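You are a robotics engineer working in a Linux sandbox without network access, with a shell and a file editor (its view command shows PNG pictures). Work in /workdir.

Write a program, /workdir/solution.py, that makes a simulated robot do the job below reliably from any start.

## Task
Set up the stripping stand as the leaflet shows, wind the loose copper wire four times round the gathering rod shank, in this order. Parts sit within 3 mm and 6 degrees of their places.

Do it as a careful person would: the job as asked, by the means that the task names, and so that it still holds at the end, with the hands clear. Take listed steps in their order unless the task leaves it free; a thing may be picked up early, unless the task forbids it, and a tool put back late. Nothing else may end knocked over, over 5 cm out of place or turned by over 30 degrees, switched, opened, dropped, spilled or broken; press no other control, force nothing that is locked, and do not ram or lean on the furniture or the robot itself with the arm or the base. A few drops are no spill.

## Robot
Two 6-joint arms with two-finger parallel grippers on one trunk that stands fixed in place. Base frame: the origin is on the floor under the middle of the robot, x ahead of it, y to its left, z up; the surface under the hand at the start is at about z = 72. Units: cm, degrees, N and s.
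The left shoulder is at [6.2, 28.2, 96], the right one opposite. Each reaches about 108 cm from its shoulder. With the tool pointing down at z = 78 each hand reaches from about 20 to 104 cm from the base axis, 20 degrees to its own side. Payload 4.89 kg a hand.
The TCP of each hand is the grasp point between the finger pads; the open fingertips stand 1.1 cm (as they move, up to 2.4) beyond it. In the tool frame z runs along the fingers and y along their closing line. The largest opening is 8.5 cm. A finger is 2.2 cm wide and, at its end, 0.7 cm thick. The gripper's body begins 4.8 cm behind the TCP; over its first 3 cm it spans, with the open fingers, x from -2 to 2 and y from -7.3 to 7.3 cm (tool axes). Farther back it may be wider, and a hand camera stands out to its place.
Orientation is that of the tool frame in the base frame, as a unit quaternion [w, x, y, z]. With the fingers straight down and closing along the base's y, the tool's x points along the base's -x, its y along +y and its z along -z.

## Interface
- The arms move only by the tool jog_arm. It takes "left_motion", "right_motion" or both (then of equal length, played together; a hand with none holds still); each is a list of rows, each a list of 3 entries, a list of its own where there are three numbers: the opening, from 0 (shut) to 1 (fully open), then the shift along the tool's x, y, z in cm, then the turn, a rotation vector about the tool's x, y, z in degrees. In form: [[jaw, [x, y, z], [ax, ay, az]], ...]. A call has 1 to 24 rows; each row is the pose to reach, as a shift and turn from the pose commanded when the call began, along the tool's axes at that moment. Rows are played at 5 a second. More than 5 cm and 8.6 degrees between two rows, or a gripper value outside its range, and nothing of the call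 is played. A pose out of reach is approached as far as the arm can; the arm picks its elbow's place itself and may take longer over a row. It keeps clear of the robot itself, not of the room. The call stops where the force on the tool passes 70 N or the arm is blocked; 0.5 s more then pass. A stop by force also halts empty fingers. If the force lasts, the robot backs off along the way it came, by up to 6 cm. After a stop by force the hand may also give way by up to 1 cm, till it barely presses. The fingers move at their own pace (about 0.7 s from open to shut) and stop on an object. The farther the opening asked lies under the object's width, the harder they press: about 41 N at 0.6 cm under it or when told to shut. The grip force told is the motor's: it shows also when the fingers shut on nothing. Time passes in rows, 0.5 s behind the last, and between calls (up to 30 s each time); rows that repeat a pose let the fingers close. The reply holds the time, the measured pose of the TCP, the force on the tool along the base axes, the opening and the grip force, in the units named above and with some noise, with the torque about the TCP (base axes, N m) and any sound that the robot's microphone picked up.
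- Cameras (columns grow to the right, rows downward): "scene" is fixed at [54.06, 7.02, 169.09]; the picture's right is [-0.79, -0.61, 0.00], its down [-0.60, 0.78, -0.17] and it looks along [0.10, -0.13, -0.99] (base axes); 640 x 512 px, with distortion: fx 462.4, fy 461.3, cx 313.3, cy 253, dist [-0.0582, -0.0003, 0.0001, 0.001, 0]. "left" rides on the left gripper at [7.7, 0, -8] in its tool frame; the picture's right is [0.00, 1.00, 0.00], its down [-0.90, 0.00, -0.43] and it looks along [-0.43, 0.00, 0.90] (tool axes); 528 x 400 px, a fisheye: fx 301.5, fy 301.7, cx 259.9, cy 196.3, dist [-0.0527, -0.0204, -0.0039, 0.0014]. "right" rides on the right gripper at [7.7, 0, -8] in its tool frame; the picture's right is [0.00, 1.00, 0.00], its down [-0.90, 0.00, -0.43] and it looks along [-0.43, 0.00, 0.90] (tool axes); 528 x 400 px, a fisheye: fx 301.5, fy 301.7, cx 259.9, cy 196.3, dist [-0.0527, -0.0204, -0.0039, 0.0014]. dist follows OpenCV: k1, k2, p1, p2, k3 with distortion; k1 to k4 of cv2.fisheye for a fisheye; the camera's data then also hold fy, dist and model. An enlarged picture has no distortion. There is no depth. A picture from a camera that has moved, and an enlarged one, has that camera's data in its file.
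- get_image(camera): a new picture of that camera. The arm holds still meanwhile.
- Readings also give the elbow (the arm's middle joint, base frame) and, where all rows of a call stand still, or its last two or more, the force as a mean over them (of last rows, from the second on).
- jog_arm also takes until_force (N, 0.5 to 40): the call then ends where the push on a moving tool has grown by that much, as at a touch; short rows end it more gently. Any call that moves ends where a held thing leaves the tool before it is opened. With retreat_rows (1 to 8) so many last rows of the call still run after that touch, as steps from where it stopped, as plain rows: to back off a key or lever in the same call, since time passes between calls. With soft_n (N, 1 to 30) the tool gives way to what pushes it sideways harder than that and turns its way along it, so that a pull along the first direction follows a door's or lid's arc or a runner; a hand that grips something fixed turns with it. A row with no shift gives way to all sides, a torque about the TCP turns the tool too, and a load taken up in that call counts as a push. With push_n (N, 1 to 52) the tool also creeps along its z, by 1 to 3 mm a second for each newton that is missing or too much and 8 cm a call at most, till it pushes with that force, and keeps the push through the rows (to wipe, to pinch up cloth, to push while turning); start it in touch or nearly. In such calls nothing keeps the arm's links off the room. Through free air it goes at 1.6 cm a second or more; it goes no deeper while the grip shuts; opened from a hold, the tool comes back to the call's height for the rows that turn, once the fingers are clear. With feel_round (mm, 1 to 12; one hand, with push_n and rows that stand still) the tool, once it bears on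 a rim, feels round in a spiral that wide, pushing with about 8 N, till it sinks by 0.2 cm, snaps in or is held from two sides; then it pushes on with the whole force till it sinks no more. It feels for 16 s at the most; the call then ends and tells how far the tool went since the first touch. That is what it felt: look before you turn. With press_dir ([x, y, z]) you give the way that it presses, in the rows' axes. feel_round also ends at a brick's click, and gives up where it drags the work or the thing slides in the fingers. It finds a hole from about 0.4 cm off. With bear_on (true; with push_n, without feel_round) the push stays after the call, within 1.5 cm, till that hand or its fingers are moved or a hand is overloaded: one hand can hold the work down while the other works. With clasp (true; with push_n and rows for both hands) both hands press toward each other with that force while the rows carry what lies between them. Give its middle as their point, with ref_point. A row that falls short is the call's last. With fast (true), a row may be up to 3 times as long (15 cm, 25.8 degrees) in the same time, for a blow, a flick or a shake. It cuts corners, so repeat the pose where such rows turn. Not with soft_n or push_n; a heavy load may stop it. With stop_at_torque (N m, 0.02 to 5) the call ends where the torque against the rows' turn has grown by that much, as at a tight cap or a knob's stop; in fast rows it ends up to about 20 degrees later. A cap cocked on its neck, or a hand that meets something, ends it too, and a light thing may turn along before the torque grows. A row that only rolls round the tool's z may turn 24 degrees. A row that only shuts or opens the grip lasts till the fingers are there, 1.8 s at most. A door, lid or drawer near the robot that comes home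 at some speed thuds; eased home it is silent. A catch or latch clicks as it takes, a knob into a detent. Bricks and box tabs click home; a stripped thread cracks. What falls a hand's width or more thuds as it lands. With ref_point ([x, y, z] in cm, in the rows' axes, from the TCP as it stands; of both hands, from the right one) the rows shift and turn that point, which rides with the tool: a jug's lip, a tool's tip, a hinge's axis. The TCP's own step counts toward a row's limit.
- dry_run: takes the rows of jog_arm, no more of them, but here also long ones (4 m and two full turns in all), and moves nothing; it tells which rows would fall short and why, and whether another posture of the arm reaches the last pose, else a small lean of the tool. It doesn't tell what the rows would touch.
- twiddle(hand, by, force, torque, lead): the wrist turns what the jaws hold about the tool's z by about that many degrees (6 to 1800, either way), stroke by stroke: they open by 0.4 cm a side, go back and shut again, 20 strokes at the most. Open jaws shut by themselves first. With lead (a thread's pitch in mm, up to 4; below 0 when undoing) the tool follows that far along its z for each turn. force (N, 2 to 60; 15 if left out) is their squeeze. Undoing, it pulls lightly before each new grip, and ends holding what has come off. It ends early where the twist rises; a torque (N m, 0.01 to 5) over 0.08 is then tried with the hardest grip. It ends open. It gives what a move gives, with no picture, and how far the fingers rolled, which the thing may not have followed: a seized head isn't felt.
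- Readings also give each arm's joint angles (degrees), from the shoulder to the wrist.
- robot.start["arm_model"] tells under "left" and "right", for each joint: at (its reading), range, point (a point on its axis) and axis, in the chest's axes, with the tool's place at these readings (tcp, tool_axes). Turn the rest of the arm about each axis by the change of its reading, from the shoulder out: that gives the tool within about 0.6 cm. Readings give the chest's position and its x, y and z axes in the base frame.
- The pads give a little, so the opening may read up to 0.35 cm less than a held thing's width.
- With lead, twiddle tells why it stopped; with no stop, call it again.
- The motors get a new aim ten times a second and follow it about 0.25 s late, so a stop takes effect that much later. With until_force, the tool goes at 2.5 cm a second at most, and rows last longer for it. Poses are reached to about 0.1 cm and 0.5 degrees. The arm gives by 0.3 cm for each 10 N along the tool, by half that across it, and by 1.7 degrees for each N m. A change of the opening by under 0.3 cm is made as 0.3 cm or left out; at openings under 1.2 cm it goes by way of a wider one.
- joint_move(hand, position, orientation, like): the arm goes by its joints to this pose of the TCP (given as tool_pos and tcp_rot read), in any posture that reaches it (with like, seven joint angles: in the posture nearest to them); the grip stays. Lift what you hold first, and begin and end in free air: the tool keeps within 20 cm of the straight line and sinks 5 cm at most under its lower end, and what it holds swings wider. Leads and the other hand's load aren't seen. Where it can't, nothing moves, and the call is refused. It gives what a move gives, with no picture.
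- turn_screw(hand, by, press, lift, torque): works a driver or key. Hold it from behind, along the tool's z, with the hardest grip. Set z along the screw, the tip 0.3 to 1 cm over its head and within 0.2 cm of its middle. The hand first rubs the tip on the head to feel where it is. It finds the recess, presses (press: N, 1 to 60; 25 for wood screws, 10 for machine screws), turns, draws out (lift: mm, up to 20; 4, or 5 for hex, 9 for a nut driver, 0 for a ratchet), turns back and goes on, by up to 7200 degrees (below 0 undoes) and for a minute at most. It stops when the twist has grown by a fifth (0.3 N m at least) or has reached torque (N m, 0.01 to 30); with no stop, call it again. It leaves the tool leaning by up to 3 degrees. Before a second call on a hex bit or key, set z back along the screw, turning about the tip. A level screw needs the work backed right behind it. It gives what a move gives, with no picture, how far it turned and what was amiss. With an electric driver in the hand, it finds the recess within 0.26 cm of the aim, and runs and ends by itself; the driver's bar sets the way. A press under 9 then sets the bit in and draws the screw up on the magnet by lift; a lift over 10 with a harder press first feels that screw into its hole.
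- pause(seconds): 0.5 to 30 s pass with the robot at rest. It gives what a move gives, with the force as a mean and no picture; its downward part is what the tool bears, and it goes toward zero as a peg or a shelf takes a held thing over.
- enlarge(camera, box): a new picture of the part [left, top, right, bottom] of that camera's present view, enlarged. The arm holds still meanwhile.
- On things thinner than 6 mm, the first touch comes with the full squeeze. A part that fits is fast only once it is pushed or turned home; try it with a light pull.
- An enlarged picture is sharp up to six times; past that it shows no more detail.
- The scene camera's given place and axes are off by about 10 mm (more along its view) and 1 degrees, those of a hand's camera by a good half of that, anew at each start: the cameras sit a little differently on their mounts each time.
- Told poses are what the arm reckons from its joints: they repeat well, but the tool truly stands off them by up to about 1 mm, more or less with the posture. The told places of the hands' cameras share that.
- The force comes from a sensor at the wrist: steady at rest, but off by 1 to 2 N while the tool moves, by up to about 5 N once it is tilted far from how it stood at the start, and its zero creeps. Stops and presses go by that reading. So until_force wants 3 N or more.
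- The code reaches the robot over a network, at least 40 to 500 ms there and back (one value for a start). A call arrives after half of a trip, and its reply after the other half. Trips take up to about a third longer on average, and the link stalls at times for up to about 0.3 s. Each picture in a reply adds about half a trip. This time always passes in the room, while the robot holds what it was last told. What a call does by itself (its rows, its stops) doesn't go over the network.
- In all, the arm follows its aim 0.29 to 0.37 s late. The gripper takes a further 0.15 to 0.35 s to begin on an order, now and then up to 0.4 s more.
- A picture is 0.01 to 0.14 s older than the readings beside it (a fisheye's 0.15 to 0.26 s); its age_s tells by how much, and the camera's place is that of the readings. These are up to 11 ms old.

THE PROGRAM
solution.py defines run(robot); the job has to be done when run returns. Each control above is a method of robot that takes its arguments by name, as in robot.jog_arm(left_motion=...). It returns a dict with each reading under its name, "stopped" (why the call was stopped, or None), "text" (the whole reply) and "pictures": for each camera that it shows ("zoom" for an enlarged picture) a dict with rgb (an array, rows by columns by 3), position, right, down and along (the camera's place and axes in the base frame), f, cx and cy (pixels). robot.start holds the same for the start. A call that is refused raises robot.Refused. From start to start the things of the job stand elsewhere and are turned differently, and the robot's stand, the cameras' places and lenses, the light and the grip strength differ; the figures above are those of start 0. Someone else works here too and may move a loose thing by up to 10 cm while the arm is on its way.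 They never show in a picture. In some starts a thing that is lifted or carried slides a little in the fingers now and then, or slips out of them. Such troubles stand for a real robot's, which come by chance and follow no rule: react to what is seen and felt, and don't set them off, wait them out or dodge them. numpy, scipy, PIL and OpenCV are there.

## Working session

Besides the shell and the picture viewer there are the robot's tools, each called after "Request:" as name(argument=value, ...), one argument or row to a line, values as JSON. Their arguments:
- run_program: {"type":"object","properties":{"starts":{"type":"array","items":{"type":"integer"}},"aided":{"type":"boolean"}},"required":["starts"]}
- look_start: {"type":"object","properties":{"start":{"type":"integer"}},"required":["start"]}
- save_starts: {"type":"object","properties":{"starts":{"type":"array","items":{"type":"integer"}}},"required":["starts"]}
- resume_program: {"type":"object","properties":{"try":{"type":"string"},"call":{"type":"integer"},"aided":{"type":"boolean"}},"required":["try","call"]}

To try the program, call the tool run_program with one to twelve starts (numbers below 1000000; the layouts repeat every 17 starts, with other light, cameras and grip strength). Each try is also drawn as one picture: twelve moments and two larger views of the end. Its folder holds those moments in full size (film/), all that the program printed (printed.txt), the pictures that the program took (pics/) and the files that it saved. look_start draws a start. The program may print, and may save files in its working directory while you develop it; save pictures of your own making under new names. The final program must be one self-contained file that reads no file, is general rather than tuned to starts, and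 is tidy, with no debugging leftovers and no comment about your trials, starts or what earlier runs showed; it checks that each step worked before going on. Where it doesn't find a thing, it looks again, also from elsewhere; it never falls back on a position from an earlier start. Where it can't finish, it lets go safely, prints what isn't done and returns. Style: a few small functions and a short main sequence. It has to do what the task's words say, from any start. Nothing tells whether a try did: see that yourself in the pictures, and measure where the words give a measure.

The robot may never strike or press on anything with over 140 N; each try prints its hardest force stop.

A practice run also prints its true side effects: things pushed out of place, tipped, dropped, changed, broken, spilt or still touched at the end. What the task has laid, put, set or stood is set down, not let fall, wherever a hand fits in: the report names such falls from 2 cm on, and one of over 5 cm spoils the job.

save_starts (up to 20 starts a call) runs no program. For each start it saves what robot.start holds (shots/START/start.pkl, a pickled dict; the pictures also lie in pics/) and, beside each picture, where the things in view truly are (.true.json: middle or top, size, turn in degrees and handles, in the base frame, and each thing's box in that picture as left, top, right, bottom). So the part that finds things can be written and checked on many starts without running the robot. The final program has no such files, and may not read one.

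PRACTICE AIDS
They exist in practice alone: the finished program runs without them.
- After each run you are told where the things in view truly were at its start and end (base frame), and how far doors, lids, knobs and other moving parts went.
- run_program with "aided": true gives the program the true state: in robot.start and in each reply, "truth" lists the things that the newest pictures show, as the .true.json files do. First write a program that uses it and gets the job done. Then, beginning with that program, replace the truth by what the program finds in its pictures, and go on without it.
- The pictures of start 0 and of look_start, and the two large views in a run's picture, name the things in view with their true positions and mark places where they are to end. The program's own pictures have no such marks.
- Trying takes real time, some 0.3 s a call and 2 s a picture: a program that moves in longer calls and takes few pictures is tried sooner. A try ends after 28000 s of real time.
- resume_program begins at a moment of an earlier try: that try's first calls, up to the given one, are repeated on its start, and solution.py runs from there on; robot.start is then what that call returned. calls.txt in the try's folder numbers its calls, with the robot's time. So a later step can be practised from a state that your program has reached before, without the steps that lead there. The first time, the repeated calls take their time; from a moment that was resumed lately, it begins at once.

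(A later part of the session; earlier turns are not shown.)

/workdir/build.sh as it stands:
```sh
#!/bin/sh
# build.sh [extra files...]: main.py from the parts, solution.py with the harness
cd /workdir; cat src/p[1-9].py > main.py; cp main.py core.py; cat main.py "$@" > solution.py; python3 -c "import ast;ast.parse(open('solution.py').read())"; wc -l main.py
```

View /workdir/tmp/a.png

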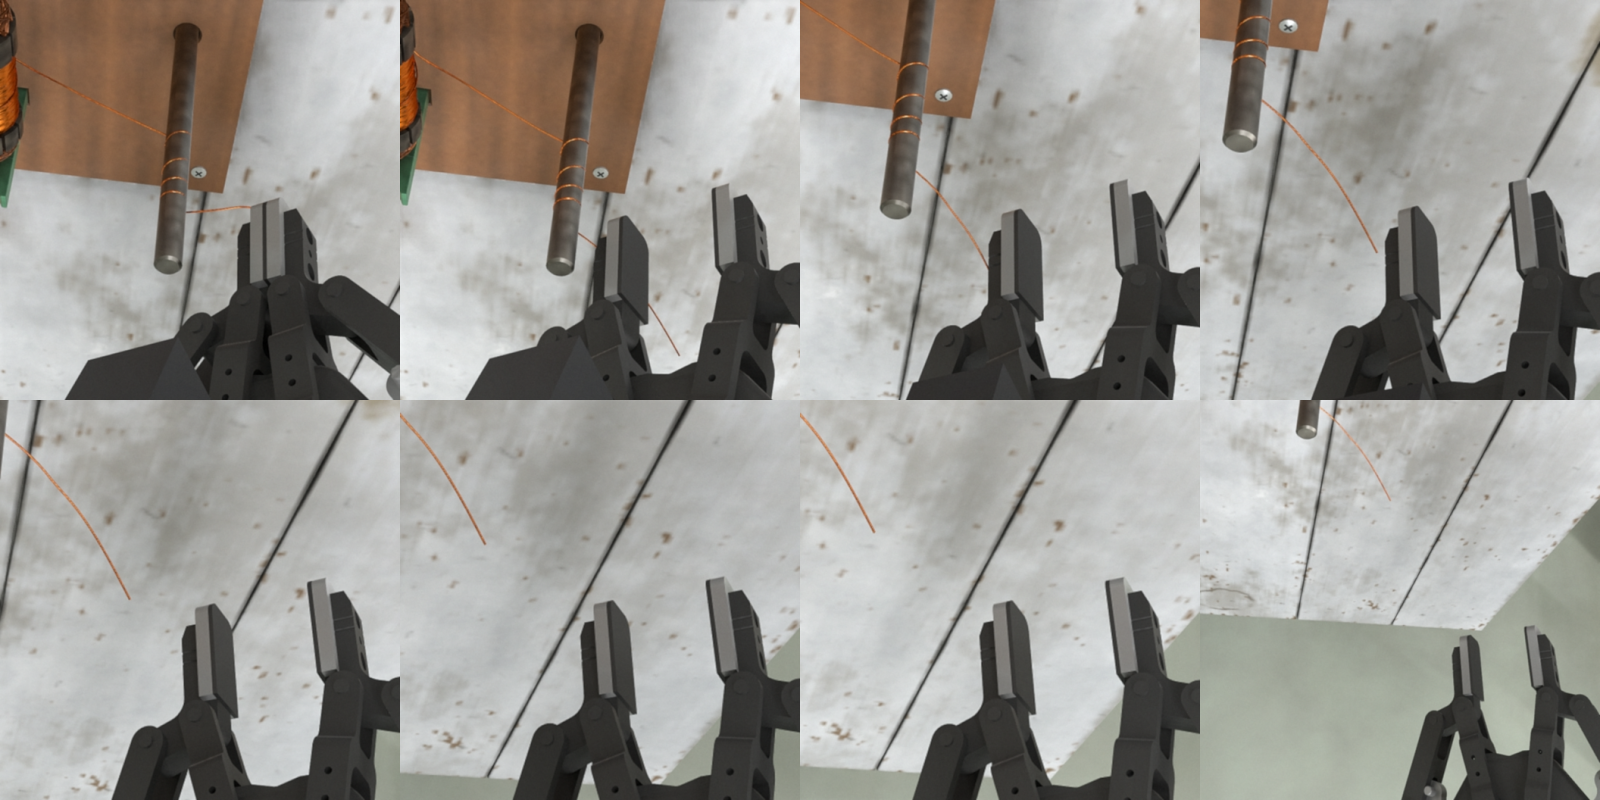

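```bash
cd /workdir && rm -rf src_v13 && cp -r src src_v13 && ./build.sh && wc solution.py && python3 -c "import ast;ast.parse(open('solution.py').read())" && sed -n 1,420p solution.py
```

```text
1251 main.py
 1251  7843 60536 solution.py
"""Sets up the stripping stand and winds the armature's loose wire round the gathering rod.

Lengths are in cm and angles in degrees. A pose is a 4x4 matrix, in the base frame unless
said otherwise. A thing's own frame lies in its middle, with z along its upright or its axle.
"""
import contextlib
import functools
import itertools

import cv2
import numpy as np
from numpy.linalg import inv, norm
from scipy.optimize import least_squares
from scipy.sparse.csgraph import dijkstra
from scipy.spatial.transform import Rotation

TURNS = 4
TABLE = 72.0
X, Y, Z = np.eye(3)
RANDOM = np.random.default_rng(0)


class Trouble(Exception):
    """A step did not work out."""


# ---------------------------------------------------------------- geometry

def pose(place=(0, 0, 0), turn=(0, 0, 0)):
    """The pose, or the poses, with this place and this rotation vector."""
    place, turn = np.broadcast_arrays(np.asarray(place, float), np.asarray(turn, float))
    frame = np.zeros(place.shape[:-1] + (4, 4))
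    axes = Rotation.from_rotvec(np.radians(turn).reshape(-1, 3)).as_matrix()
    frame[..., :3, :3] = axes.reshape(place.shape + (3,))
    frame[..., :3, 3], frame[..., 3, 3] = place, 1
    return frame


def turned(axis, angle):
    return pose(turn=np.multiply.outer(angle, axis))


def raised(frame, height):
    return pose(np.multiply.outer(height, Z)) @ frame


def place_of(frame):
    return frame[..., :3, 3]


def turn_of(frame):
    return Rotation.from_matrix(frame[..., :3, :3]).as_rotvec(degrees=True)


def transform(frame, points):
    return points @ frame[..., :3, :3].swapaxes(-1, -2) + frame[..., None, :3, 3]


def unit(vectors):
    return vectors / (norm(vectors, axis=-1, keepdims=True) + 1e-9)


def heading(angle):
    return np.stack([np.cos(np.radians(angle)), np.sin(np.radians(angle)), 0 * angle], -1)


def bearing(vectors):
    return np.degrees(np.arctan2(vectors[..., 1], vectors[..., 0]))


def wrapped(angle):
    return (angle + 180) % 360 - 180


def grid(*ticks):
    return np.stack(np.meshgrid(*ticks, indexing="ij"), -1).reshape(-1, len(ticks))


def filled(frame, half, step=1.0):
    """Points that fill a box."""
    return transform(frame, grid(*[np.linspace(-h, h, int(2 * h / step) + 2) for h in half]))


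def gaps(points, boxes):
    """How far each point is from the nearest of the boxes, each a pose and half sizes."""
    nearest = np.full(points.shape[:-1], 99.0)
    for frame, half in boxes:
        beyond = np.abs(transform(inv(frame), points)) - half
        nearest = np.minimum(nearest, norm(np.maximum(beyond, 0), axis=-1) + np.minimum(beyond.max(-1), 0))
    return nearest


def clearance(points, boxes):
    return gaps(points, boxes).min()


def best_in_cells(points, scores, cell):
    """The numbers of the points that are the best in their cells of a grid, the best of all first."""
    order = np.argsort(-scores)
    return order[np.sort(np.unique(points[order] // cell, axis=0, return_index=True)[1])]


# ---------------------------------------------------------------- the things

TABLE_BOX = (pose((70, 0, TABLE - 20)), (90, 150, 20))
WHOLE = (-99, 99)  # a span of z that takes in all of a thing


class Kind:
    """A sort of thing: its size, samples of its outline, and how it shows in a picture.

    Each of its tints weighs the step in log colour across the outline, any_tint the step's size.
    rests lists the heights, tilts and rolls at which it may stand or lie, the usual one first.
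    marks are pairs of points that differ by a tint. A round thing has a profile of (z, radius),
    and may have bands of (z, radius, tint) where its colour changes along the axle.
    standing is the span of z that shows while its foot is in a socket. grip is the z at which
    it is taken, and slack how much wider than the thing the fingers open for that.
    """

    def __init__(self, name, half, tints, rests, marks=(), profile=None, bands=(),
                 any_tint=0.0, grip=0.0, slack=1.1):
        self.name, self.half, self.rests, self.any_tint = name, np.array(half), rests, any_tint
        self.tints, self.marks, self.grip, self.slack = np.array(tints).T, np.array(marks), grip, slack
        self.bands = np.array([np.hstack(band) for band in bands])
        self.standing = (2.1 - half[2], 99) if name in ("fork", "rod") else WHOLE
        core = self.half if profile is None else [profile[0][1]] * 2 + [half[2]]
        edges = []
        for axis, size in zip((X, Y, Z), core):
            if axis[2] and profile is not None:
                edges += [[*axis, *axis * z, 0, 0, 0, radius] for z, radius in profile]
            else:
                spread = np.linspace(-0.75, 0.75, int(np.clip(1.7 * size, 2, 7))) * size
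                edges += [[*axis, *axis * at, *core, 0] for at in spread]
        edges = np.concatenate([edges, np.multiply(edges, [-1] * 3 + [1] * 7)])
        self.axis, self.base, self.core, self.radius = np.split(edges, [3, 6, 9], axis=1)


BRIGHT, RED, GREEN, YELLOW = np.array([(0.5, 0.5, 0.5), (2.5, 0, -2.5), (-3.5, 3.5, 0), (1, 3, -4)])
BOARD = Kind("board", (8, 11, 1.4), [RED], [(1.4, 0, 0)],
             marks=[[(x, y + 2, 1.4), (x, y, 1.4), BRIGHT]
                    for x, y in ((3.5, 5.85), (3.5, -5.85), (-5, 1))])
FORK_BLOCK = Kind("fork block", (5, 3, 1.1), [YELLOW], [(1.1, 0, 0)])
ROD_BLOCK = Kind("rod block", (3.5, 3.5, 1.4), [YELLOW], [(1.4, 0, 0)])
FORK = Kind("fork", (1.3, 0.4, 4.2), [GREEN],
            [(5.2, 0, 0), (4.2, 0, 0), (0.4, 90, 90), (3.2, 90, 90), (1.3, 90, 0), (4.1, 90, 0),
             (2.0, 70, 90), (2.0, 110, 90)],
            marks=[[(x, 0, z), (0, 0, z), GREEN] for x in (-1, 1) for z in (3.0, 3.7)], grip=1.5)
ROD = Kind("rod", (0.5, 0.5, 7.75), [(-3.2, -0.8, 1), -1.3 * RED],
           [(8.55, 0, 0), (0.5, 90, 0), (3.3, 90, 0), (2.2, 77, 0), (5.5, 68, 0)],
           profile=[(z, 0.5 if abs(z) < 7 else 0.3) for z in np.linspace(-7.65, 7.65, 15)], grip=4.2)
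ARMATURE = Kind("armature", (1.8, 1.8, 7.75), [(-0.1, -0.3, -0.3)],
                [(1.8, 90, 0), (4.6, 90, 0), (7.6, 90, 0), (3.4, 75, 0), (3.4, 105, 0),
                 (6.3, 66, 0), (6.3, 114, 0), (8.5, 45, 0), (8.5, 135, 0)],
                profile=[(-7.4, 0.35), (-6.9, 0.35), (-6.2, 0.4), (-5.4, 0.55), (-4.6, 0.72),
                         (-3.8, 1.25), (-3.3, 1.55), (-2.6, 1.75), (-1.5, 1.65), (0.3, 1.65),
                         (1.8, 1.75), (2.7, 1.6), (3.2, 1.4), (4.2, 1.15), (5.0, 1.1), (5.7, 1.15),
                         (6.4, 0.53), (6.8, 0.53), (7.4, 0.33)],
                marks=[[-0.6 * Z, 4.7 * Z, RED], [-5.1 * Z, 5.1 * Z, BRIGHT], [-5.1 * Z, -3.7 * Z, BRIGHT]],
                bands=[(-5.75, 0.45, YELLOW), (-4.2, 0.8, -BRIGHT), (-3.03, 1.7, -RED), (-2.11, 1.7, RED),
                       (1.21, 1.7, -RED), (2.41, 1.7, RED), (6.07, 0.55, BRIGHT), (7.04, 0.45, -YELLOW)],
                any_tint=0.8, slack=2.0)

# Places in the board's frame; its x points from the rod's hole toward the forks.
SCREWS = grid((-6.5, 6.5), (-9.5, 9.5), (1.48,))
FORK_SEATS = pose([(3.5, 5.85, 3.6), (3.5, -5.85, 3.6)])
ROD_SEAT = pose((-5, 1, 7.15))
ARMATURE_SEAT = pose((3.5, 0.55, 6.2), 90 * X) @ turned(Z, -90)


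# ---------------------------------------------------------------- seeing

class View:
    """An enlarged picture, with the camera's told pose and the correction of that pose."""

    def __init__(self, picture, camera, mount):
        self.camera, self.mount = camera, mount
        self.rgb = picture["rgb"].astype(np.float32)
        self.colour = np.log(cv2.GaussianBlur(self.rgb, (0, 0), 0.8) + 6)
        self.focal, self.centre = picture["f"], np.array([picture["cx"], picture["cy"]])
        self.told = pose(picture["position"])
        self.told[:3, :3] = np.column_stack([picture[k] for k in ("right", "down", "along")])

    @property
    def frame(self):
        return self.told @ self.mount

    def pixels(self, points, frame=None):
        local = transform(inv(self.frame if frame is None else frame), points)
        return self.focal * local[..., :2] / np.maximum(local[..., 2:], 0.1) + self.centre

    def sample(self, points, image=None):
        """The image's values where the points show, and NaN outside of the picture."""
        image = self.colour if image is None else image
        where = self.pixels(points.reshape(-1, 3)).astype(np.float32)
        rows = np.resize(where, (len(where) // 1000 + 1, 1000, 2))
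        values = cv2.remap(image, rows, None, cv2.INTER_LINEAR, borderValue=[np.nan] * 4)
        return values.reshape(-1, image.shape[2])[:len(where)].reshape(points.shape[:-1] + image.shape[2:])


def match(kind, poses, view, depth, span=WHOLE):
    """How well the outline at each pose shows in the view, up to 1; span limits the z used."""
    def step(inner, outer):
        return np.nan_to_num(view.sample(transform(poses, inner)) - view.sample(transform(poses, outer)))

    eye = transform(inv(poses), place_of(view.frame)[None])
    depth = max(depth, 1.5 * norm(eye[0]) / view.focal)
    across = np.cross(kind.axis, unit(kind.base - eye))
    side = unit(across)
    edge = kind.base + kind.core * np.sign(side) + kind.radius * side
    steps = step(edge - min(depth, 0.7 * kind.half.min()) * side, edge + depth * side)
    contrast = np.tanh((steps @ kind.tints).max(-1) + kind.any_tint * norm(steps, axis=-1))
    weight = norm(across, axis=-1) * (span[0] < edge[..., 2]) * (edge[..., 2] < span[1])
    if kind is ROD:  # unlike a dark edge or a crack, it has two sides and two ends
        opposite, end = np.roll(contrast, contrast.shape[1] // 2, 1), kind.radius.T == 0
        contrast -= 0.7 * np.maximum(contrast - opposite, 0) * ~end
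        weight *= 1 + 1.5 * end * (span != kind.standing)
    score = (contrast * weight).sum(1) / weight.sum(1)
    if len(kind.marks) and span[1] > kind.half[2]:
        one, other, tint = kind.marks.swapaxes(0, 1)
        score = 0.8 * score + 0.2 * np.tanh((step(one, other) * tint).sum(-1)).mean(1)
    if len(kind.bands):
        z, radius, tint = np.split(kind.bands, [1, 2], axis=1)
        facing = z * Z + radius * unit(eye * (1, 1, 0))
        steps = step(facing + depth * Z, facing - depth * Z)
        score = 0.65 * score + 0.35 * np.tanh((steps * tint).sum(-1)).mean(1)
    return score


def refine(kind, guess, views, spread, about=None, span=WHOLE):
    """The best matching pose near a guess, and its match in each view.

    spread gives the doubt in the guess: shifts and turns along the axes of the pose about.
    """
    about = pose(place_of(guess)) if about is None else about
    mean, scatter = np.zeros(6), np.eye(6)
    for depth in np.geomspace(0.4, 0.08, 26):
        tries = RANDOM.multivariate_normal(mean, scatter, 600 if depth > 0.3 else 160)
        poses = about @ pose(*np.split(tries * spread, 2, axis=1)) @ inv(about) @ guess
        scores = np.array([match(kind, poses, view, depth, span) for view in views])
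        best = np.argsort(0.004 * (tries ** 2).sum(1) - scores.mean(0))[:24]
        offsets = tries[best] - mean
        mean, scatter = tries[best].mean(0), 0.25 * scatter + 0.75 * offsets.T @ offsets / len(best)
    found = about @ pose(*np.split(mean * spread, 2)) @ inv(about) @ guess
    return found, np.array([match(kind, found[None], view, 0.15, span)[0] for view in views])


def stands_out(kind, view):
    """For each pixel, how much it stands out by the thing's tints, up to 1."""
    tinted = np.float32((view.colour - np.median(view.colour[::8, ::8], (0, 1))) @ kind.tints)
    if kind is ROD:  # nearly as grey as the table, it shows only as a narrow streak
        width = view.focal / (view.frame[2, 3] - TABLE)
        tinted = cv2.blur(tinted, [int(width / 2) | 1] * 2)
        tinted = cv2.morphologyEx(tinted, cv2.MORPH_TOPHAT, np.ones([int(2 * width) | 1] * 2))
    return np.tanh(tinted.max(-1, keepdims=True))


def candidates(kind, views, cues, rest, spots, taken):
    """The best few poses, with their matches, of a thing that rests in this way on the spots."""
    height, tilt, roll = rest
    spots = spots + (TABLE + height) * Z
    shown = [view.sample(spots, cue)[:, 0] for view, cue in zip(views, cues)]
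    cue = np.nansum(shown, 0) / np.maximum(np.isfinite(shown).sum(0), 2) - 3 * (gaps(spots, taken) < 0)
    tries = RANDOM.choice(spots[cue >= min(0.45 * cue.max(), cue.max())], 6000)
    tries = np.c_[tries, RANDOM.uniform(0, 360, len(tries))]
    for count, cell in ((150, 1), (40, 2), (3, 6)):
        poses = pose(tries[:, :3], tries[:, 3:] * Z) @ turned(Y, tilt) @ turned(Z, roll)
        scores = np.mean([match(kind, poses, view, 0.3 * kind.half.min() + 0.3 / cell) for view in views], 0)
        best = best_in_cells(tries[:, :2], scores, cell)[:count]
        tries = np.repeat(tries[best], 20, 0) + RANDOM.normal(0, (0.6, 0.6, 0, 6), (20 * len(best), 4)) / cell
    return [(poses[i], scores[i]) for i in best]


def search(kind, views, middle=(74, 0), radius=56, hints=(), taken=()):
    """The best matching pose of a thing in an area, outside of the taken boxes, and its match."""
    def fit(guess):
        upright = abs(guess[2, 2])
        tilt, span = (0.2, kind.standing) if upright > 0.99 else (3 + 6 * (upright > 0.15), WHOLE)
        found, scores = refine(kind, guess, views, (0.8, 0.8, 0.07 * tilt, tilt, tilt, 7), span=span)
        return found, np.sort(scores)[-3:].mean() - (clearance(place_of(found)[None], taken) < 0)

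    def worth(found):
        frame, score = found
        usual, level = abs(frame[2, 3] - TABLE - kind.rests[0][0]) < 0.6, abs(frame[2, 2]) < 0.07
        floating = clearance(filled(frame, kind.half), [TABLE_BOX, *taken]) > 0.5
        return score + 0.1 * usual + 0.04 * level - 0.2 * floating

    spots = grid(*[at + np.arange(-radius, radius, 0.4) for at in middle[:2]], [0])
    spots = spots[(spots[:, 0] > 35) & (spots[:, 0] < 110)]
    cues = [stands_out(kind, view) for view in views]
    rough = [found for rest in kind.rests for found in candidates(kind, views, cues, rest, spots, taken)]
    guesses = [guess for guess, _ in rough[:1] + sorted(rough[1:], key=worth)[-5:]]
    best = max(map(fit, [*guesses, *hints]), key=worth)
    if kind in (FORK, ARMATURE):
        ends = [best[0] @ pose(shift * Z, 180 * X) for shift in (0, -1.5)]
        best = max(best, *map(fit, ends), key=worth)
    return best


def find_screws(view, board, doubt):
    """The board's screws that show within doubt of their places, as (number, pixel) pairs."""
    ticks = np.arange(-doubt - 0.9, doubt + 0.9, 0.04)
    radius = norm(grid(*[np.arange(-22, 23) * 0.04] * 2), axis=1).reshape(45, 45)
    head, ring = radius < 0.35, (radius > 0.6) & (radius < 0.88)
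    found = []
    for number, screw in enumerate(SCREWS):
        points = transform(board, screw + grid(ticks, ticks, [0])).reshape(len(ticks), -1, 3)
        colour = view.sample(points)
        brown = np.nan_to_num(colour[..., 0] - colour[..., 2])
        response = cv2.matchTemplate(brown, np.float32(ring / ring.sum() - head / head.sum()),
                                     cv2.TM_CCORR)
        row, column = np.unravel_index(response.argmax(), response.shape)
        patch, depth = np.s_[row:row + 45, column:column + 45], response.max()
        if depth > 0.2 and brown[patch][ring].std() < 0.15 * depth:
            weight = np.clip((brown[patch][ring].mean() - brown[patch]) / depth - 0.25, 0, 0.4)
            weight *= radius < 0.6
            middle = np.tensordot(weight, points[patch], 2) / weight.sum()
            found.append((number, view.pixels(middle[None])[0]))
    return found


def screw_errors(view, found, board, mount):
    seen = view.pixels(transform(board, SCREWS), view.told @ mount)
    return [error / 0.4 for number, pixel in found for error in seen[number] - pixel]


def calibrate(views, board):
    """The board's pose and both hand cameras' mounts, from the screws in these views."""
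    def unpack(x):
        mounts = {"left": pose(x[3:6], x[6:9]), "right": pose(x[9:12], x[12:15])}
        return board @ pose((x[0], x[1], 0), x[2] * Z), mounts

    def errors(x):
        moved, mounts = unpack(x)
        misses = [screw_errors(view, found, moved, mounts[view.camera]) for view, found in sights]
        return np.concatenate(misses + [x[:3] / 2, x[3:] / 0.6])

    for doubt in (1.2, 0.3):
        sights = [(view, find_screws(view, board, doubt)) for view in views]
        fit = least_squares(errors, np.zeros(15), loss="soft_l1", f_scale=2)
        board, mounts = unpack(fit.x)
        for view in views:
            view.mount = mounts[view.camera]
    if sum(len(found) for _, found in sights) < 2.5 * len(views) or np.median(abs(fit.fun)) > 2:
        raise Trouble("the board's screws were not seen well")
    return board, mounts


def register(view, board):
    """Corrects the view's pose a little, so that the screws in it show at their places."""
    def errors(x):
        return np.r_[screw_errors(view, found, board, view.mount @ pose(x[:3], x[3:])), x / 0.1]

    found = find_screws(view, board, 0.3)
    x = least_squares(errors, np.zeros(6), loss="soft_l1", f_scale=2).x
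    view.mount = view.mount @ pose(x[:3], x[3:])
    return view


# ---------------------------------------------------------------- the hands

DOWN = np.diag([-1.0, 1.0, -1.0, 1.0])
CAMERA = pose((7.7, 0, -8)) @ turned(Y, -25.46) @ turned(Z, 90)


def tool(place, yaw=0.0, lean=(0, 0, 0)):
    """A tool that points down, is turned by yaw and then leans by a rotation vector."""
    return pose(place, lean) @ turned(Z, yaw) @ DOWN


def fingertip(opening):
    """How far the fingertips stand beyond the TCP."""
    return 2.4 - 1.3 * (opening / 8.5) ** 2.6


def hand_boxes(frame, opening):
    tip, pad = fingertip(opening), opening / 2
    parts = [((0, 0, -6.3), (2, 3.75, 1.5)), ((0, 0, -11.5), (3.6, 4.2, 3.7)),
             ((0, 0, -21), (4.8, 4.8, 6)), ((8.2, 0, -9.6), (2, 1.8, 2.2)), ((5, 0, -12), (2.5, 1, 1))]
    for side in (-1, 1):
        parts += [((0, side * (pad + 0.35), tip - 0.3), (1.1, 0.35, 0.3)),
                  ((0, side * (pad + 0.7), tip - 2.3), (1.1, 0.7, 1.7)),
                  ((0, side * (pad + 1.9), tip - 5), (1.7, 1.9, 1)),
                  ((0, side * (pad / 4 + 4.6), tip - 8), (1.7, 1.7, 2))]
    return [(frame @ pose(middle), half) for middle, half in parts]


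@functools.cache
def hand_points(opening):
    return np.concatenate([filled(frame, half, 0.5 * min(half) + 0.5)
                           for frame, half in hand_boxes(pose(), opening)])


class Hand:
    """One arm with its gripper and camera."""

    def __init__(self, robot, name, readings):
        self.robot, self.name, self.readings = robot, name, readings
        self.side = 1 if name == "left" else -1
        self.shoulder = np.array([6, 42 * self.side, 96])
        self.home = tool((48, 44 * self.side, 104), -20 * self.side)
        self.jaw, self.mount = self.opening, pose()

    @property
    def pose(self):
        frame = pose(self.readings[self.name + "_tool_pos"])
        frame[:3, :3] = Rotation.from_quat(np.roll(self.readings[self.name + "_tcp_rot"], -1)).as_matrix()
        return frame

    @property
    def opening(self):
        return self.readings[self.name + "_opening"]

    @property
    def tip(self):
        """Where the fingertips are when they are shut."""
        return place_of(self.pose @ pose(fingertip(0) * Z))

    def posture(self, frame):
        """The arm's stretch, the swing and the roll of its wrist, and the tool's yaw and lean."""
        along = frame[..., :3, 2]
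```

```bash
cd /workdir && sed -n 420,850p solution.py
```

```text
        along = frame[..., :3, 2]
        wrist = place_of(frame) - 24.23 * along - self.shoulder
        offset = np.arcsin(12.75 / np.maximum(norm(wrist[..., :2], axis=-1), 13))
        azimuth = bearing(wrist) + self.side * np.degrees(offset)
        ahead, beside = heading(azimuth), heading(azimuth + 90)
        forearm = wrist - 10 * unit(np.cross(along, beside))
        lean = unit(np.cross(along, Z)) * np.degrees(np.arccos(np.clip(-along[..., 2:], -1, 1)))
        roll = wrapped(bearing(-(pose(turn=-lean) @ frame)[..., :3, 0]) - azimuth)
        stretch = np.hypot((forearm * ahead).sum(-1), forearm[..., 2])
        return stretch, (along * beside).sum(-1), roll, azimuth + roll, lean

    def effort(self, frame, spare=1.0):
        """How awkward a pose is; endless too near the arm's limits or the other hand's home."""
        stretch, swing, roll, _, lean = self.posture(frame)
        lean, across = norm(lean, axis=-1), np.maximum(-self.side * frame[..., 1, 3], 0)
        apart = norm((frame @ (0, 0, -12, 1))[..., :2] - self.home[:2, 3] * (1, -1), axis=-1)
        room = np.min([stretch - 27, (80.4 - stretch) / 1.2, (0.95 - abs(swing)) / 0.07,
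                       (168 - abs(roll)) / 10, (71 - lean) / 8, apart - 22], 0)
        return np.where(room > spare, (lean / 20) ** 2 + (roll / 110) ** 2 + (across / 18) ** 2, np.inf)

    def within_reach(self, frame, pivot=0.0):
        """The pose, leaning outward about a point on the tool's z as far as the reach needs."""
        point = pose(place_of(frame) + pivot * frame[:3, 2])
        axis = unit(np.cross(place_of(frame) - self.shoulder, Z))
        for angle in range(45):
            leaning = point @ turned(axis, angle) @ inv(point) @ frame
            if self.posture(leaning)[0] < 80.5:
                break
        return leaning

    def between(self, *stations, step=4.0):
        """Poses on straight ways between the stations, along which the wrist stays in its range."""
        way = []
        for start, end in zip(stations, stations[1:]):
            (*_, yaw0, lean0), (*_, yaw1, lean1) = self.posture(start), self.posture(end)
            count = max(norm(place_of(end - start)) / step, (abs(yaw1 - yaw0) + norm(lean1 - lean0)) / 6.5)
            ends = np.r_[place_of(start), yaw0, lean0], np.r_[place_of(end), yaw1, lean1]
            way += [self.within_reach(tool(at[:3], at[3], at[4:]))
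                    for at in np.linspace(*ends, int(count) + 2)[1:]]
        return way

    def play(self, poses, **options):
        """Moves through the poses; tells whether the arm stopped on the way."""
        while len(poses):
            shifts = inv(self.pose) @ np.array(poses[:22])
            rows = [[min(self.jaw / 8.5, 1), place_of(s).tolist(), turn_of(s).tolist()] for s in shifts]
            try:
                self.readings.update(self.robot.jog_arm(**{self.name + "_motion": rows}, **options))
            except self.robot.Refused as refusal:
                raise Trouble(f"the {self.name} arm did not get there ({refusal})")
            if self.readings["stopped"]:
                return True
            poses = poses[22:]
        return False

    def move(self, *stations, step=4.0):
        """Moves through free air by way of the stations, and comes to rest."""
        way = self.between(self.pose, *stations, step=step)
        if self.play(way + way[-1:]) or norm(place_of(self.pose - way[-1])) > 1.5:
            raise Trouble(f"the {self.name} arm stopped short ({self.readings['stopped'] or 'no reason given'})")

    def feel(self, *stations, force=5, step=0.3):
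        """Moves gently until something is touched; tells how far short of the end it stopped."""
        self.play(self.between(self.pose, *stations, step=step), until_force=force)
        return norm(place_of(self.pose - stations[-1]))

    def grip(self, opening):
        self.jaw = opening
        self.play([self.pose])
        return self.opening

    def travel(self, goal, boxes, load=np.zeros((0, 3)), floor=0.0, step=4.0, jaw=None):
        """Goes up, across and down to the goal, as low as the boxes and the floor allow."""
        self.jaw = self.jaw if jaw is None else jaw
        start, body = self.pose, np.concatenate([hand_points(self.jaw), load])
        lowest = max(start[2, 3], goal[2, 3], floor)
        for height in np.arange(lowest, lowest + 30, 2):
            top = [self.within_reach(raised(end, height - end[2, 3])) for end in (start, goal)]
            if all(clearance(transform(at, body), boxes) > 2 for at in self.between(*top)):
                return self.move(*top, goal, step=step)
        raise Trouble(f"the {self.name} hand has no free way")

    def look(self, target, size):
        """An enlarged picture that shows size cm to all sides of the target."""
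        local = transform(inv(self.pose @ CAMERA), np.array([target]))[0]
        pixel = (260, 196) + 301 * unit(local[:2]) * np.arccos(unit(local)[2])
        reach = np.clip(301 * np.arctan(size / norm(local)), 30, 196)
        pixel = np.clip(pixel, reach, (527 - reach, 399 - reach))
        box = [int(edge) for edge in np.r_[pixel - reach, pixel + reach]]
        picture = self.robot.enlarge(camera=self.name, box=box)["pictures"]["zoom"]
        return View(picture, self.name, self.mount)

    def vantage(self, target, azimuth, pitch, distance, boxes):
        """A free pose, if any, from which the camera sees the target from about this direction.

        The first box only keeps the hand out; the others also block the sight.
        """
        options, body = grid(range(-90, 91, 15), (0, 8, 16, 24), range(0, 25, 3)), hand_points(8.5)
        for turn, steeper, farther in sorted(options, key=lambda o: abs(o) @ (0.5, 0.6, 1)):
            frame = tool(target, azimuth + turn + 180) @ turned(Y, pitch + steeper - 72)
            back = (distance + farther) * (CAMERA @ turned(X, 7.5))[:3, 2]
            frame = frame @ pose(-place_of(CAMERA) - back)
            sight = np.linspace(target, place_of(frame @ CAMERA), 30)[7:]
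            if (self.effort(frame) < np.inf and clearance(transform(frame, body), boxes) > 3
                    and clearance(sight, boxes[1:]) > 0.5):
                return frame
        return None


# ---------------------------------------------------------------- the bench

class Thing:
    """A thing on the bench. A part has a seat; once it is to be moved, it also has an aim,
    a hold (the tool's pose in its own frame) and its width between the fingers."""

    def __init__(self, kind, frame=None, seat=None):
        self.kind, self.pose, self.seat, self.seated = kind, frame, seat, False
        self.aim, self.hold, self.width = None, None, None

    @property
    def offset(self):
        return norm(place_of(self.pose - self.seat)[:2])


class Bench:
    """The two hands, and what is known of the things in front of them."""

    def __init__(self, robot):
        readings = dict(robot.start)
        self.hands = [Hand(robot, name, readings) for name in ("left", "right")]
        self.board, self.blocks, self.parts = None, [], []
        self.surveys, self.sweep, self.wound = 0, 0.0, False

    def other(self, hand):
        return self.hands[hand is self.hands[0]]

    def boxes(self, but=None):
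        if not self.blocks:
            return [(pose((80, 0, TABLE)), (40, 60, 17))]
        things = [Thing(BOARD, self.board), *self.blocks, *self.parts]
        return [TABLE_BOX] + [(thing.pose, thing.kind.half) for thing in things
                              if thing is not but and thing.pose is not None]

    def solids(self):
        """Like the boxes, but closer to the armature's shape."""
        armature = self.parts[-1]
        return self.boxes(but=armature) + [(armature.pose @ pose(z * Z), (radius, radius, half))
                                           for z, radius, half in ((0, 1.8, 3.8), (0.7, 1.15, 5.2), (0, 0.6, 8))]

    def park(self, *hands):
        for hand in hands or self.hands:
            if norm(place_of(hand.pose - hand.home)) > 1:
                hand.travel(hand.home, self.boxes())

    def views(self, hand, target, size, directions, distance=28):
        """Pictures of the target from each (azimuth, pitch), as mirrored to this hand's side."""
        self.park(self.other(hand))
        views = []
        for azimuth, pitch in directions:
            frame = hand.vantage(target, azimuth * hand.side, pitch, distance, self.boxes())
            if frame is not None:
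                hand.travel(frame, self.boxes(), jaw=8.5)
                views.append(hand.look(target, size))
        if not views:
            raise Trouble(f"the {hand.name} camera has no free place to look from")
        return views

    def overview(self):
        """Wide pictures of the whole table, from other places each time."""
        self.surveys += 1
        shift = 20 * np.sin(2.0 * (self.surveys - 1))
        return [view for hand in self.hands for y, direction in ((20, (140, 62)), (-2, (175, 70)))
                for view in self.views(hand, np.array([80 - abs(shift) / 2, y * hand.side, 74]), 32,
                                       [np.add(direction, (shift, 0))], 52)]


def find_board(bench):
    """Finds the board, measures it and the cameras' mounts by its screws, and lists the parts."""
    wide = bench.overview()
    board, score = search(BOARD, wide)
    if score < 0.3:
        raise Trouble("the board was not found")
    close = [view for hand in bench.hands[::-1]
             for view in bench.views(hand, place_of(board), 15, [(230, 66), (160, 52), (90, 62)], 30)]
    board, mounts = calibrate(close, board)
    twins = board @ turned(Z, [0, 180])
    bench.board = board = twins[np.argmax(sum(match(BOARD, twins, view, 0.2) for view in close))]
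    for eye in bench.hands:
        eye.mount = mounts[eye.name]
    for view in wide:
        view.mount = mounts[view.camera]
    seats = zip((FORK, FORK, ROD, ARMATURE), (*FORK_SEATS, ROD_SEAT, ARMATURE_SEAT))
    bench.parts = [Thing(kind, None, board @ seat) for kind, seat in seats]
    survey(bench, wide)


def occupied(bench, part):
    """The boxes in which the middle of this part cannot lie."""
    return [(bench.board, BOARD.half + 0.2)] + [
        (other.pose, other.kind.half + 1.5 * (other.kind is part.kind)) for other in bench.blocks + bench.parts
        if other is not part and other.pose is not None]


def survey(bench, views):
    """Notes where the blocks and the parts that are not yet seated are."""
    bench.blocks = [Thing(kind, search(kind, views)[0]) for kind in (FORK_BLOCK, ROD_BLOCK)]
    homes = {FORK: bench.blocks[0].pose @ pose([(2.5, 0, 4.1), (-2.5, 0, 4.1)], 90 * Z),
             ROD: [bench.blocks[1].pose @ pose(7.15 * Z)], ARMATURE: []}
    loose = {part: part.pose for part in bench.parts if not part.seated}
    for part in loose:
        part.pose = None
    for part, last in loose.items():
        hints = [*homes[part.kind], part.seat] + [last] * (last is not None)
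        found, score = search(part.kind, views, hints=hints, taken=occupied(bench, part))
        part.pose = found if score > 0.25 else None


def locate(bench, part):
    """Measures a loose part from close by."""
    if part.pose is None:
        raise Trouble(f"the {part.kind.name} was not found")
    target = place_of(part.pose)
    hand = bench.hands[int(target[1] < bench.board[1, 3])]
    views = bench.views(hand, target, 13, [(115, 55), (200, 58)])
    found, score = search(part.kind, views, target, 4, [part.pose], occupied(bench, part))
    if score < 0.4:
        raise Trouble(f"the {part.kind.name} is not where it was seen")
    part.pose = found


# ---------------------------------------------------------------- seating the parts

HOVER = 5.6  # how high over its seat a part is lined up; clear of the board even if it has slid
CREEP = (0.17, 0.19, *np.linspace(0.21, 0.27, 9), np.inf)  # how far off a part may be left, look by look
EASING = 23  # how far the armature or the rod is turned at a stroke to ease the wire
CLEAR_OF_WIRE = {ROD: (7.75, (0.5, 0.5)), ARMATURE: (4.55, (1.2, 1.2))}  # z and half width of a grip
STAND_MIDDLE = pose((-2, 1.5, 5))
ALL_ROUND = [(180, 82), (130, 62), (75, 66), (205, 50)]


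def holds(part):
    """Tool poses in a part's frame that grip it, with their widths and how unwelcome each is."""
    kind = part.kind
    rolls = range(0, 360, 90 if kind is FORK else 15)
    tilts = range(60 * (kind is ARMATURE), 121, 6)
    depths = (1.4,) if kind is ARMATURE else (1.6, 0.8, 0.3, 0, -0.2, -0.4, -0.6)
    roll, tilt, flip, depth = grid(rolls, tilts, (0, 180), depths).T
    grip, half = CLEAR_OF_WIRE[kind] if part.seated else (kind.grip, kind.half)
    width = 2 * np.array(half)[(roll % 180 == 0).astype(int)]
    frames = pose(grip * Z) @ turned(Z, roll) @ turned(Y, tilt) @ DOWN @ turned(Z, flip)
    by_edges = width > 2 * half[1]
    return frames @ raised(pose(), depth - fingertip(width)), width, 3 * (depths[0] - depth) + 4 * by_edges


def twins(part):
    """The turns after which a part fits its aim as well, and how unwelcome each is."""
    rolls = {FORK: [0, 180], ROD: range(0, 360, 10), ARMATURE: range(-60, 61, 4)}[part.kind]
    rolls = np.array([0] if part.seated else rolls)
    return turned(Z, rolls), (rolls / 15) ** 2 * (part.kind is ARMATURE)


def fits(bench, part, frame, margin):
    """Whether the hand, open for the part or shut on it, can come down to the pose."""
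    wide = transform(raised(frame, [0, 2.5, 5]), hand_points(part.width + part.kind.slack))
    shut = transform(frame, hand_points(part.width))
    margin = -0.25 if part.seated else margin  # the forks give way
    return all(clearance(body, bench.boxes(but=part)) > margin for body in (shut, wide))


def placing(bench, hand, part, spare=0.0):
    """The easiest free tool pose that has the held part at its aim, if there is one."""
    turns, price = twins(part)
    frames = part.aim @ turns @ part.hold
    efforts = hand.effort(frames, spare) + price
    for i in np.argsort(efforts)[:min(12, np.isfinite(efforts).sum())]:
        if fits(bench, part, frames[i], 0.1 + 0.5 * spare):
            return frames[i]
    return None


def plan(bench, part, aim):
    """Chooses the hold and the hand, if any, with which the part is best brought to the aim."""
    frames, widths, drawback = holds(part)
    turns, price = twins(part)
    part.aim, options = aim, []
    for hand in bench.hands:
        placings = (hand.effort((aim @ turns)[:, None] @ frames).T + price).min(1)
        for lying in part.pose @ turned(X, [0, 180] if part.kind is ROD else [0]):
            efforts = hand.effort(lying @ frames) + placings + drawback
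            options += [(efforts[i], hand, lying, frames[i], widths[i])
                        for i in np.flatnonzero(np.isfinite(efforts))]
    for _, hand, part.pose, part.hold, part.width in sorted(options, key=lambda option: option[0]):
        if fits(bench, part, part.pose @ part.hold, 0.1) and placing(bench, hand, part, 1) is not None:
            return hand
    return None


def post_watcher(bench, hand, part):
    """Brings the other hand, clear of this arm's work, to where it sees the seat from the side."""
    watcher, target = bench.other(hand), place_of(part.seat) + 2 * Z
    own = bearing(place_of(hand.pose @ CAMERA) - target)
    azimuth = max(watcher.side * np.array([85, 110, 135]), key=lambda a: abs(heading(a - own)[1]))
    arm = pose(place_of(part.seat) + (0, 40 * hand.side, 0)), (80, 49, 80)
    boxes = [arm] + bench.boxes(but=part) + hand_boxes(hand.pose, 5)
    frame = watcher.vantage(target, azimuth, 40, 32, boxes)
    if frame is None:
        raise Trouble("the other hand has no free place to watch from")
    watcher.travel(frame, bench.boxes(but=part), jaw=8.5)


def take(bench, hand, part):
    """Looks once more from above the part, then grips it."""
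    hand.travel(raised(part.pose @ part.hold, 7), bench.boxes(), jaw=8.5)
    view = hand.look(place_of(part.pose), 9)
    if refine(part.kind, part.pose, [view], (0.1, 0.1, 0.05, 1, 1, 1))[1][0] < 0.27:
        raise Trouble(f"the {part.kind.name} has been moved")
    hand.grip(part.width + part.kind.slack)
    if hand.feel(part.pose @ part.hold, force=8, step=0.5) > 0.4:
        raise Trouble(f"something is in the way of the {part.kind.name}")
    hand.grip(max(part.width - 1.2, 0))
    check_grip(hand, part)


def in_grip(hand, part):
    return -0.55 < hand.opening - part.width < 0.4


def check_grip(hand, part):
    if not in_grip(hand, part):
        raise Trouble(f"the {part.kind.name} is not in the fingers")


def fit_hold(kind, guess, frame, side, own):
    """The pose of a thing that may have slid or swung in a tool at frame, and its match from the side.

    The wide search uses the side view alone, as the fingers may hide it from their own camera.
    """
    span = WHOLE if kind is ARMATURE else (-99, -0.5)
    sinking = -frame[2, :3] * (1, 0, 1)
    slips = [turned(Y, swing) @ pose(slide * sinking) for swing in (-55, -20, 20, 55) for slide in (0.5, 2.8)]
    slipped = [refine(kind, start, [side], (0.8, 0.05, 1, 0, 15, 0), frame, span)[0]
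               for start in frame @ slips @ inv(frame) @ guess]
    found = [refine(kind, start, [side, own], (0.2, 0.1, 0.4, 0, 2, 0), frame, span)
             for start in (guess, *slipped)]
    held, scores = max(found, key=lambda fit: fit[1] @ (2, 1))
    return held, scores[0]


def measure_hold(bench, hand, part):
    """Measures with both cameras how the part is held."""
    guess = hand.pose @ inv(part.hold)
    views = [register(eye.look(place_of(guess) - 2 * Z, 12), bench.board) for eye in (bench.other(hand), hand)]
    held, score = fit_hold(part.kind, guess, hand.pose, *views)
    if score < 0.25:
        raise Trouble(f"the {part.kind.name} was not seen in the hand")
    part.hold = inv(held) @ hand.pose


def hover(part, goal):
    """Where a part is measured before it goes down; the rod stands aside from its dark hole."""
    return pose((goal[:3, 0] + goal[:3, 1]) * (1.8, 1.8, 0) * (part.kind is ROD) + HOVER * Z) @ goal


def carry(bench, hand, part, goal):
    """Leaves room for the part to slide. The armature goes high, so that its wire passes over the rod."""
    load = filled(inv(hand.pose) @ raised(hand.pose @ inv(part.hold), [0, -1.5]), part.kind.half)
    hand.move(raised(hand.pose, 3), step=1)
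    hand.travel(goal, bench.boxes(but=part), np.concatenate(load),
                floor=(TABLE + 22) * (part.kind is ARMATURE), step=2.5)


def lower(bench, hand, part, goal):
    """Lowers the part to the goal, and feels for the socket if it lands on the rim."""
    past_fork = pose(0.28 * bench.board[:3, 1] * (part.kind is ARMATURE))
    hand.move(past_fork @ raised(goal, 3.6), step=1.5)
    hand.feel(past_fork @ raised(goal, 0.5), goal, raised(goal, -1.2))
    if hand.pose[2, 3] > goal[2, 3] + 1.4 and goal[2, 2] < -0.9 and part.kind is not ARMATURE:
        hand.play([hand.pose], push_n=8, feel_round=3, press_dir=(-hand.pose[2, :3]).tolist())
    check_grip(hand, part)
    return -0.9 < hand.pose[2, 3] - goal[2, 3] < 1.0


def insert(bench, hand, part):
    """Carries the held part over its seat, lines it up by eye, and lowers it until it sits."""
    goal = placing(bench, hand, part)
    carry(bench, hand, part, hover(part, goal))
    post_watcher(bench, hand, part)
    for attempt in range(8):
        check_grip(hand, part)
        measure_hold(bench, hand, part)
        aimed, goal = goal, placing(bench, hand, part)
        if goal is None:
            raise Trouble(f"the {part.kind.name} has swung too far in the grip")
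        aside = pose(0.12 * heading(137.5 * attempt) * (attempt > 1))
        lined_up = norm(place_of(goal - aimed)) < 0.7 and norm(turn_of(inv(aimed) @ goal)) < 5
        if lined_up and lower(bench, hand, part, aside @ goal):
            return
        hand.move(raised(hand.pose, max(goal[2, 3] + HOVER - hand.pose[2, 3], 0)), hover(part, goal), step=1.5)
    raise Trouble(f"the {part.kind.name} did not go into its seat")


def reseat(bench, hand, part):
    """Takes a part's weight off its seat, so that the forks stand up again, and sets it true."""
    goal = placing(bench, hand, part)
    hand.move(raised(hand.pose, 0.1), raised(goal, 0.22), step=0.15)
    hand.feel(raised(goal, -0.5))


def set_down(bench, hand, part, goal=None):
    """Sets the held part down at its aim or with the tool at the goal, else on what is under it."""
    goal = placing(bench, hand, part) if goal is None else goal
    with contextlib.suppress(Trouble):
        bench.park(bench.other(hand))
        carry(bench, hand, part, hand.within_reach(raised(goal, HOVER)))
    if in_grip(hand, part):
        hand.feel(raised(hand.pose, TABLE - hand.pose[2, 3]), force=8, step=0.5)


def release(hand, part):
    hand.grip(part.width + part.kind.slack)
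    hand.move(hand.within_reach(raised(hand.pose, 7)), step=2)


def bring(bench, hand, part, deliver):
    """Takes the part and delivers it to its aim. If that fails, the part is put back."""
    bench.park(bench.other(hand))
    try:
        take(bench, hand, part)
        deliver(bench, hand, part)
    except Trouble:
        if in_grip(hand, part):
```

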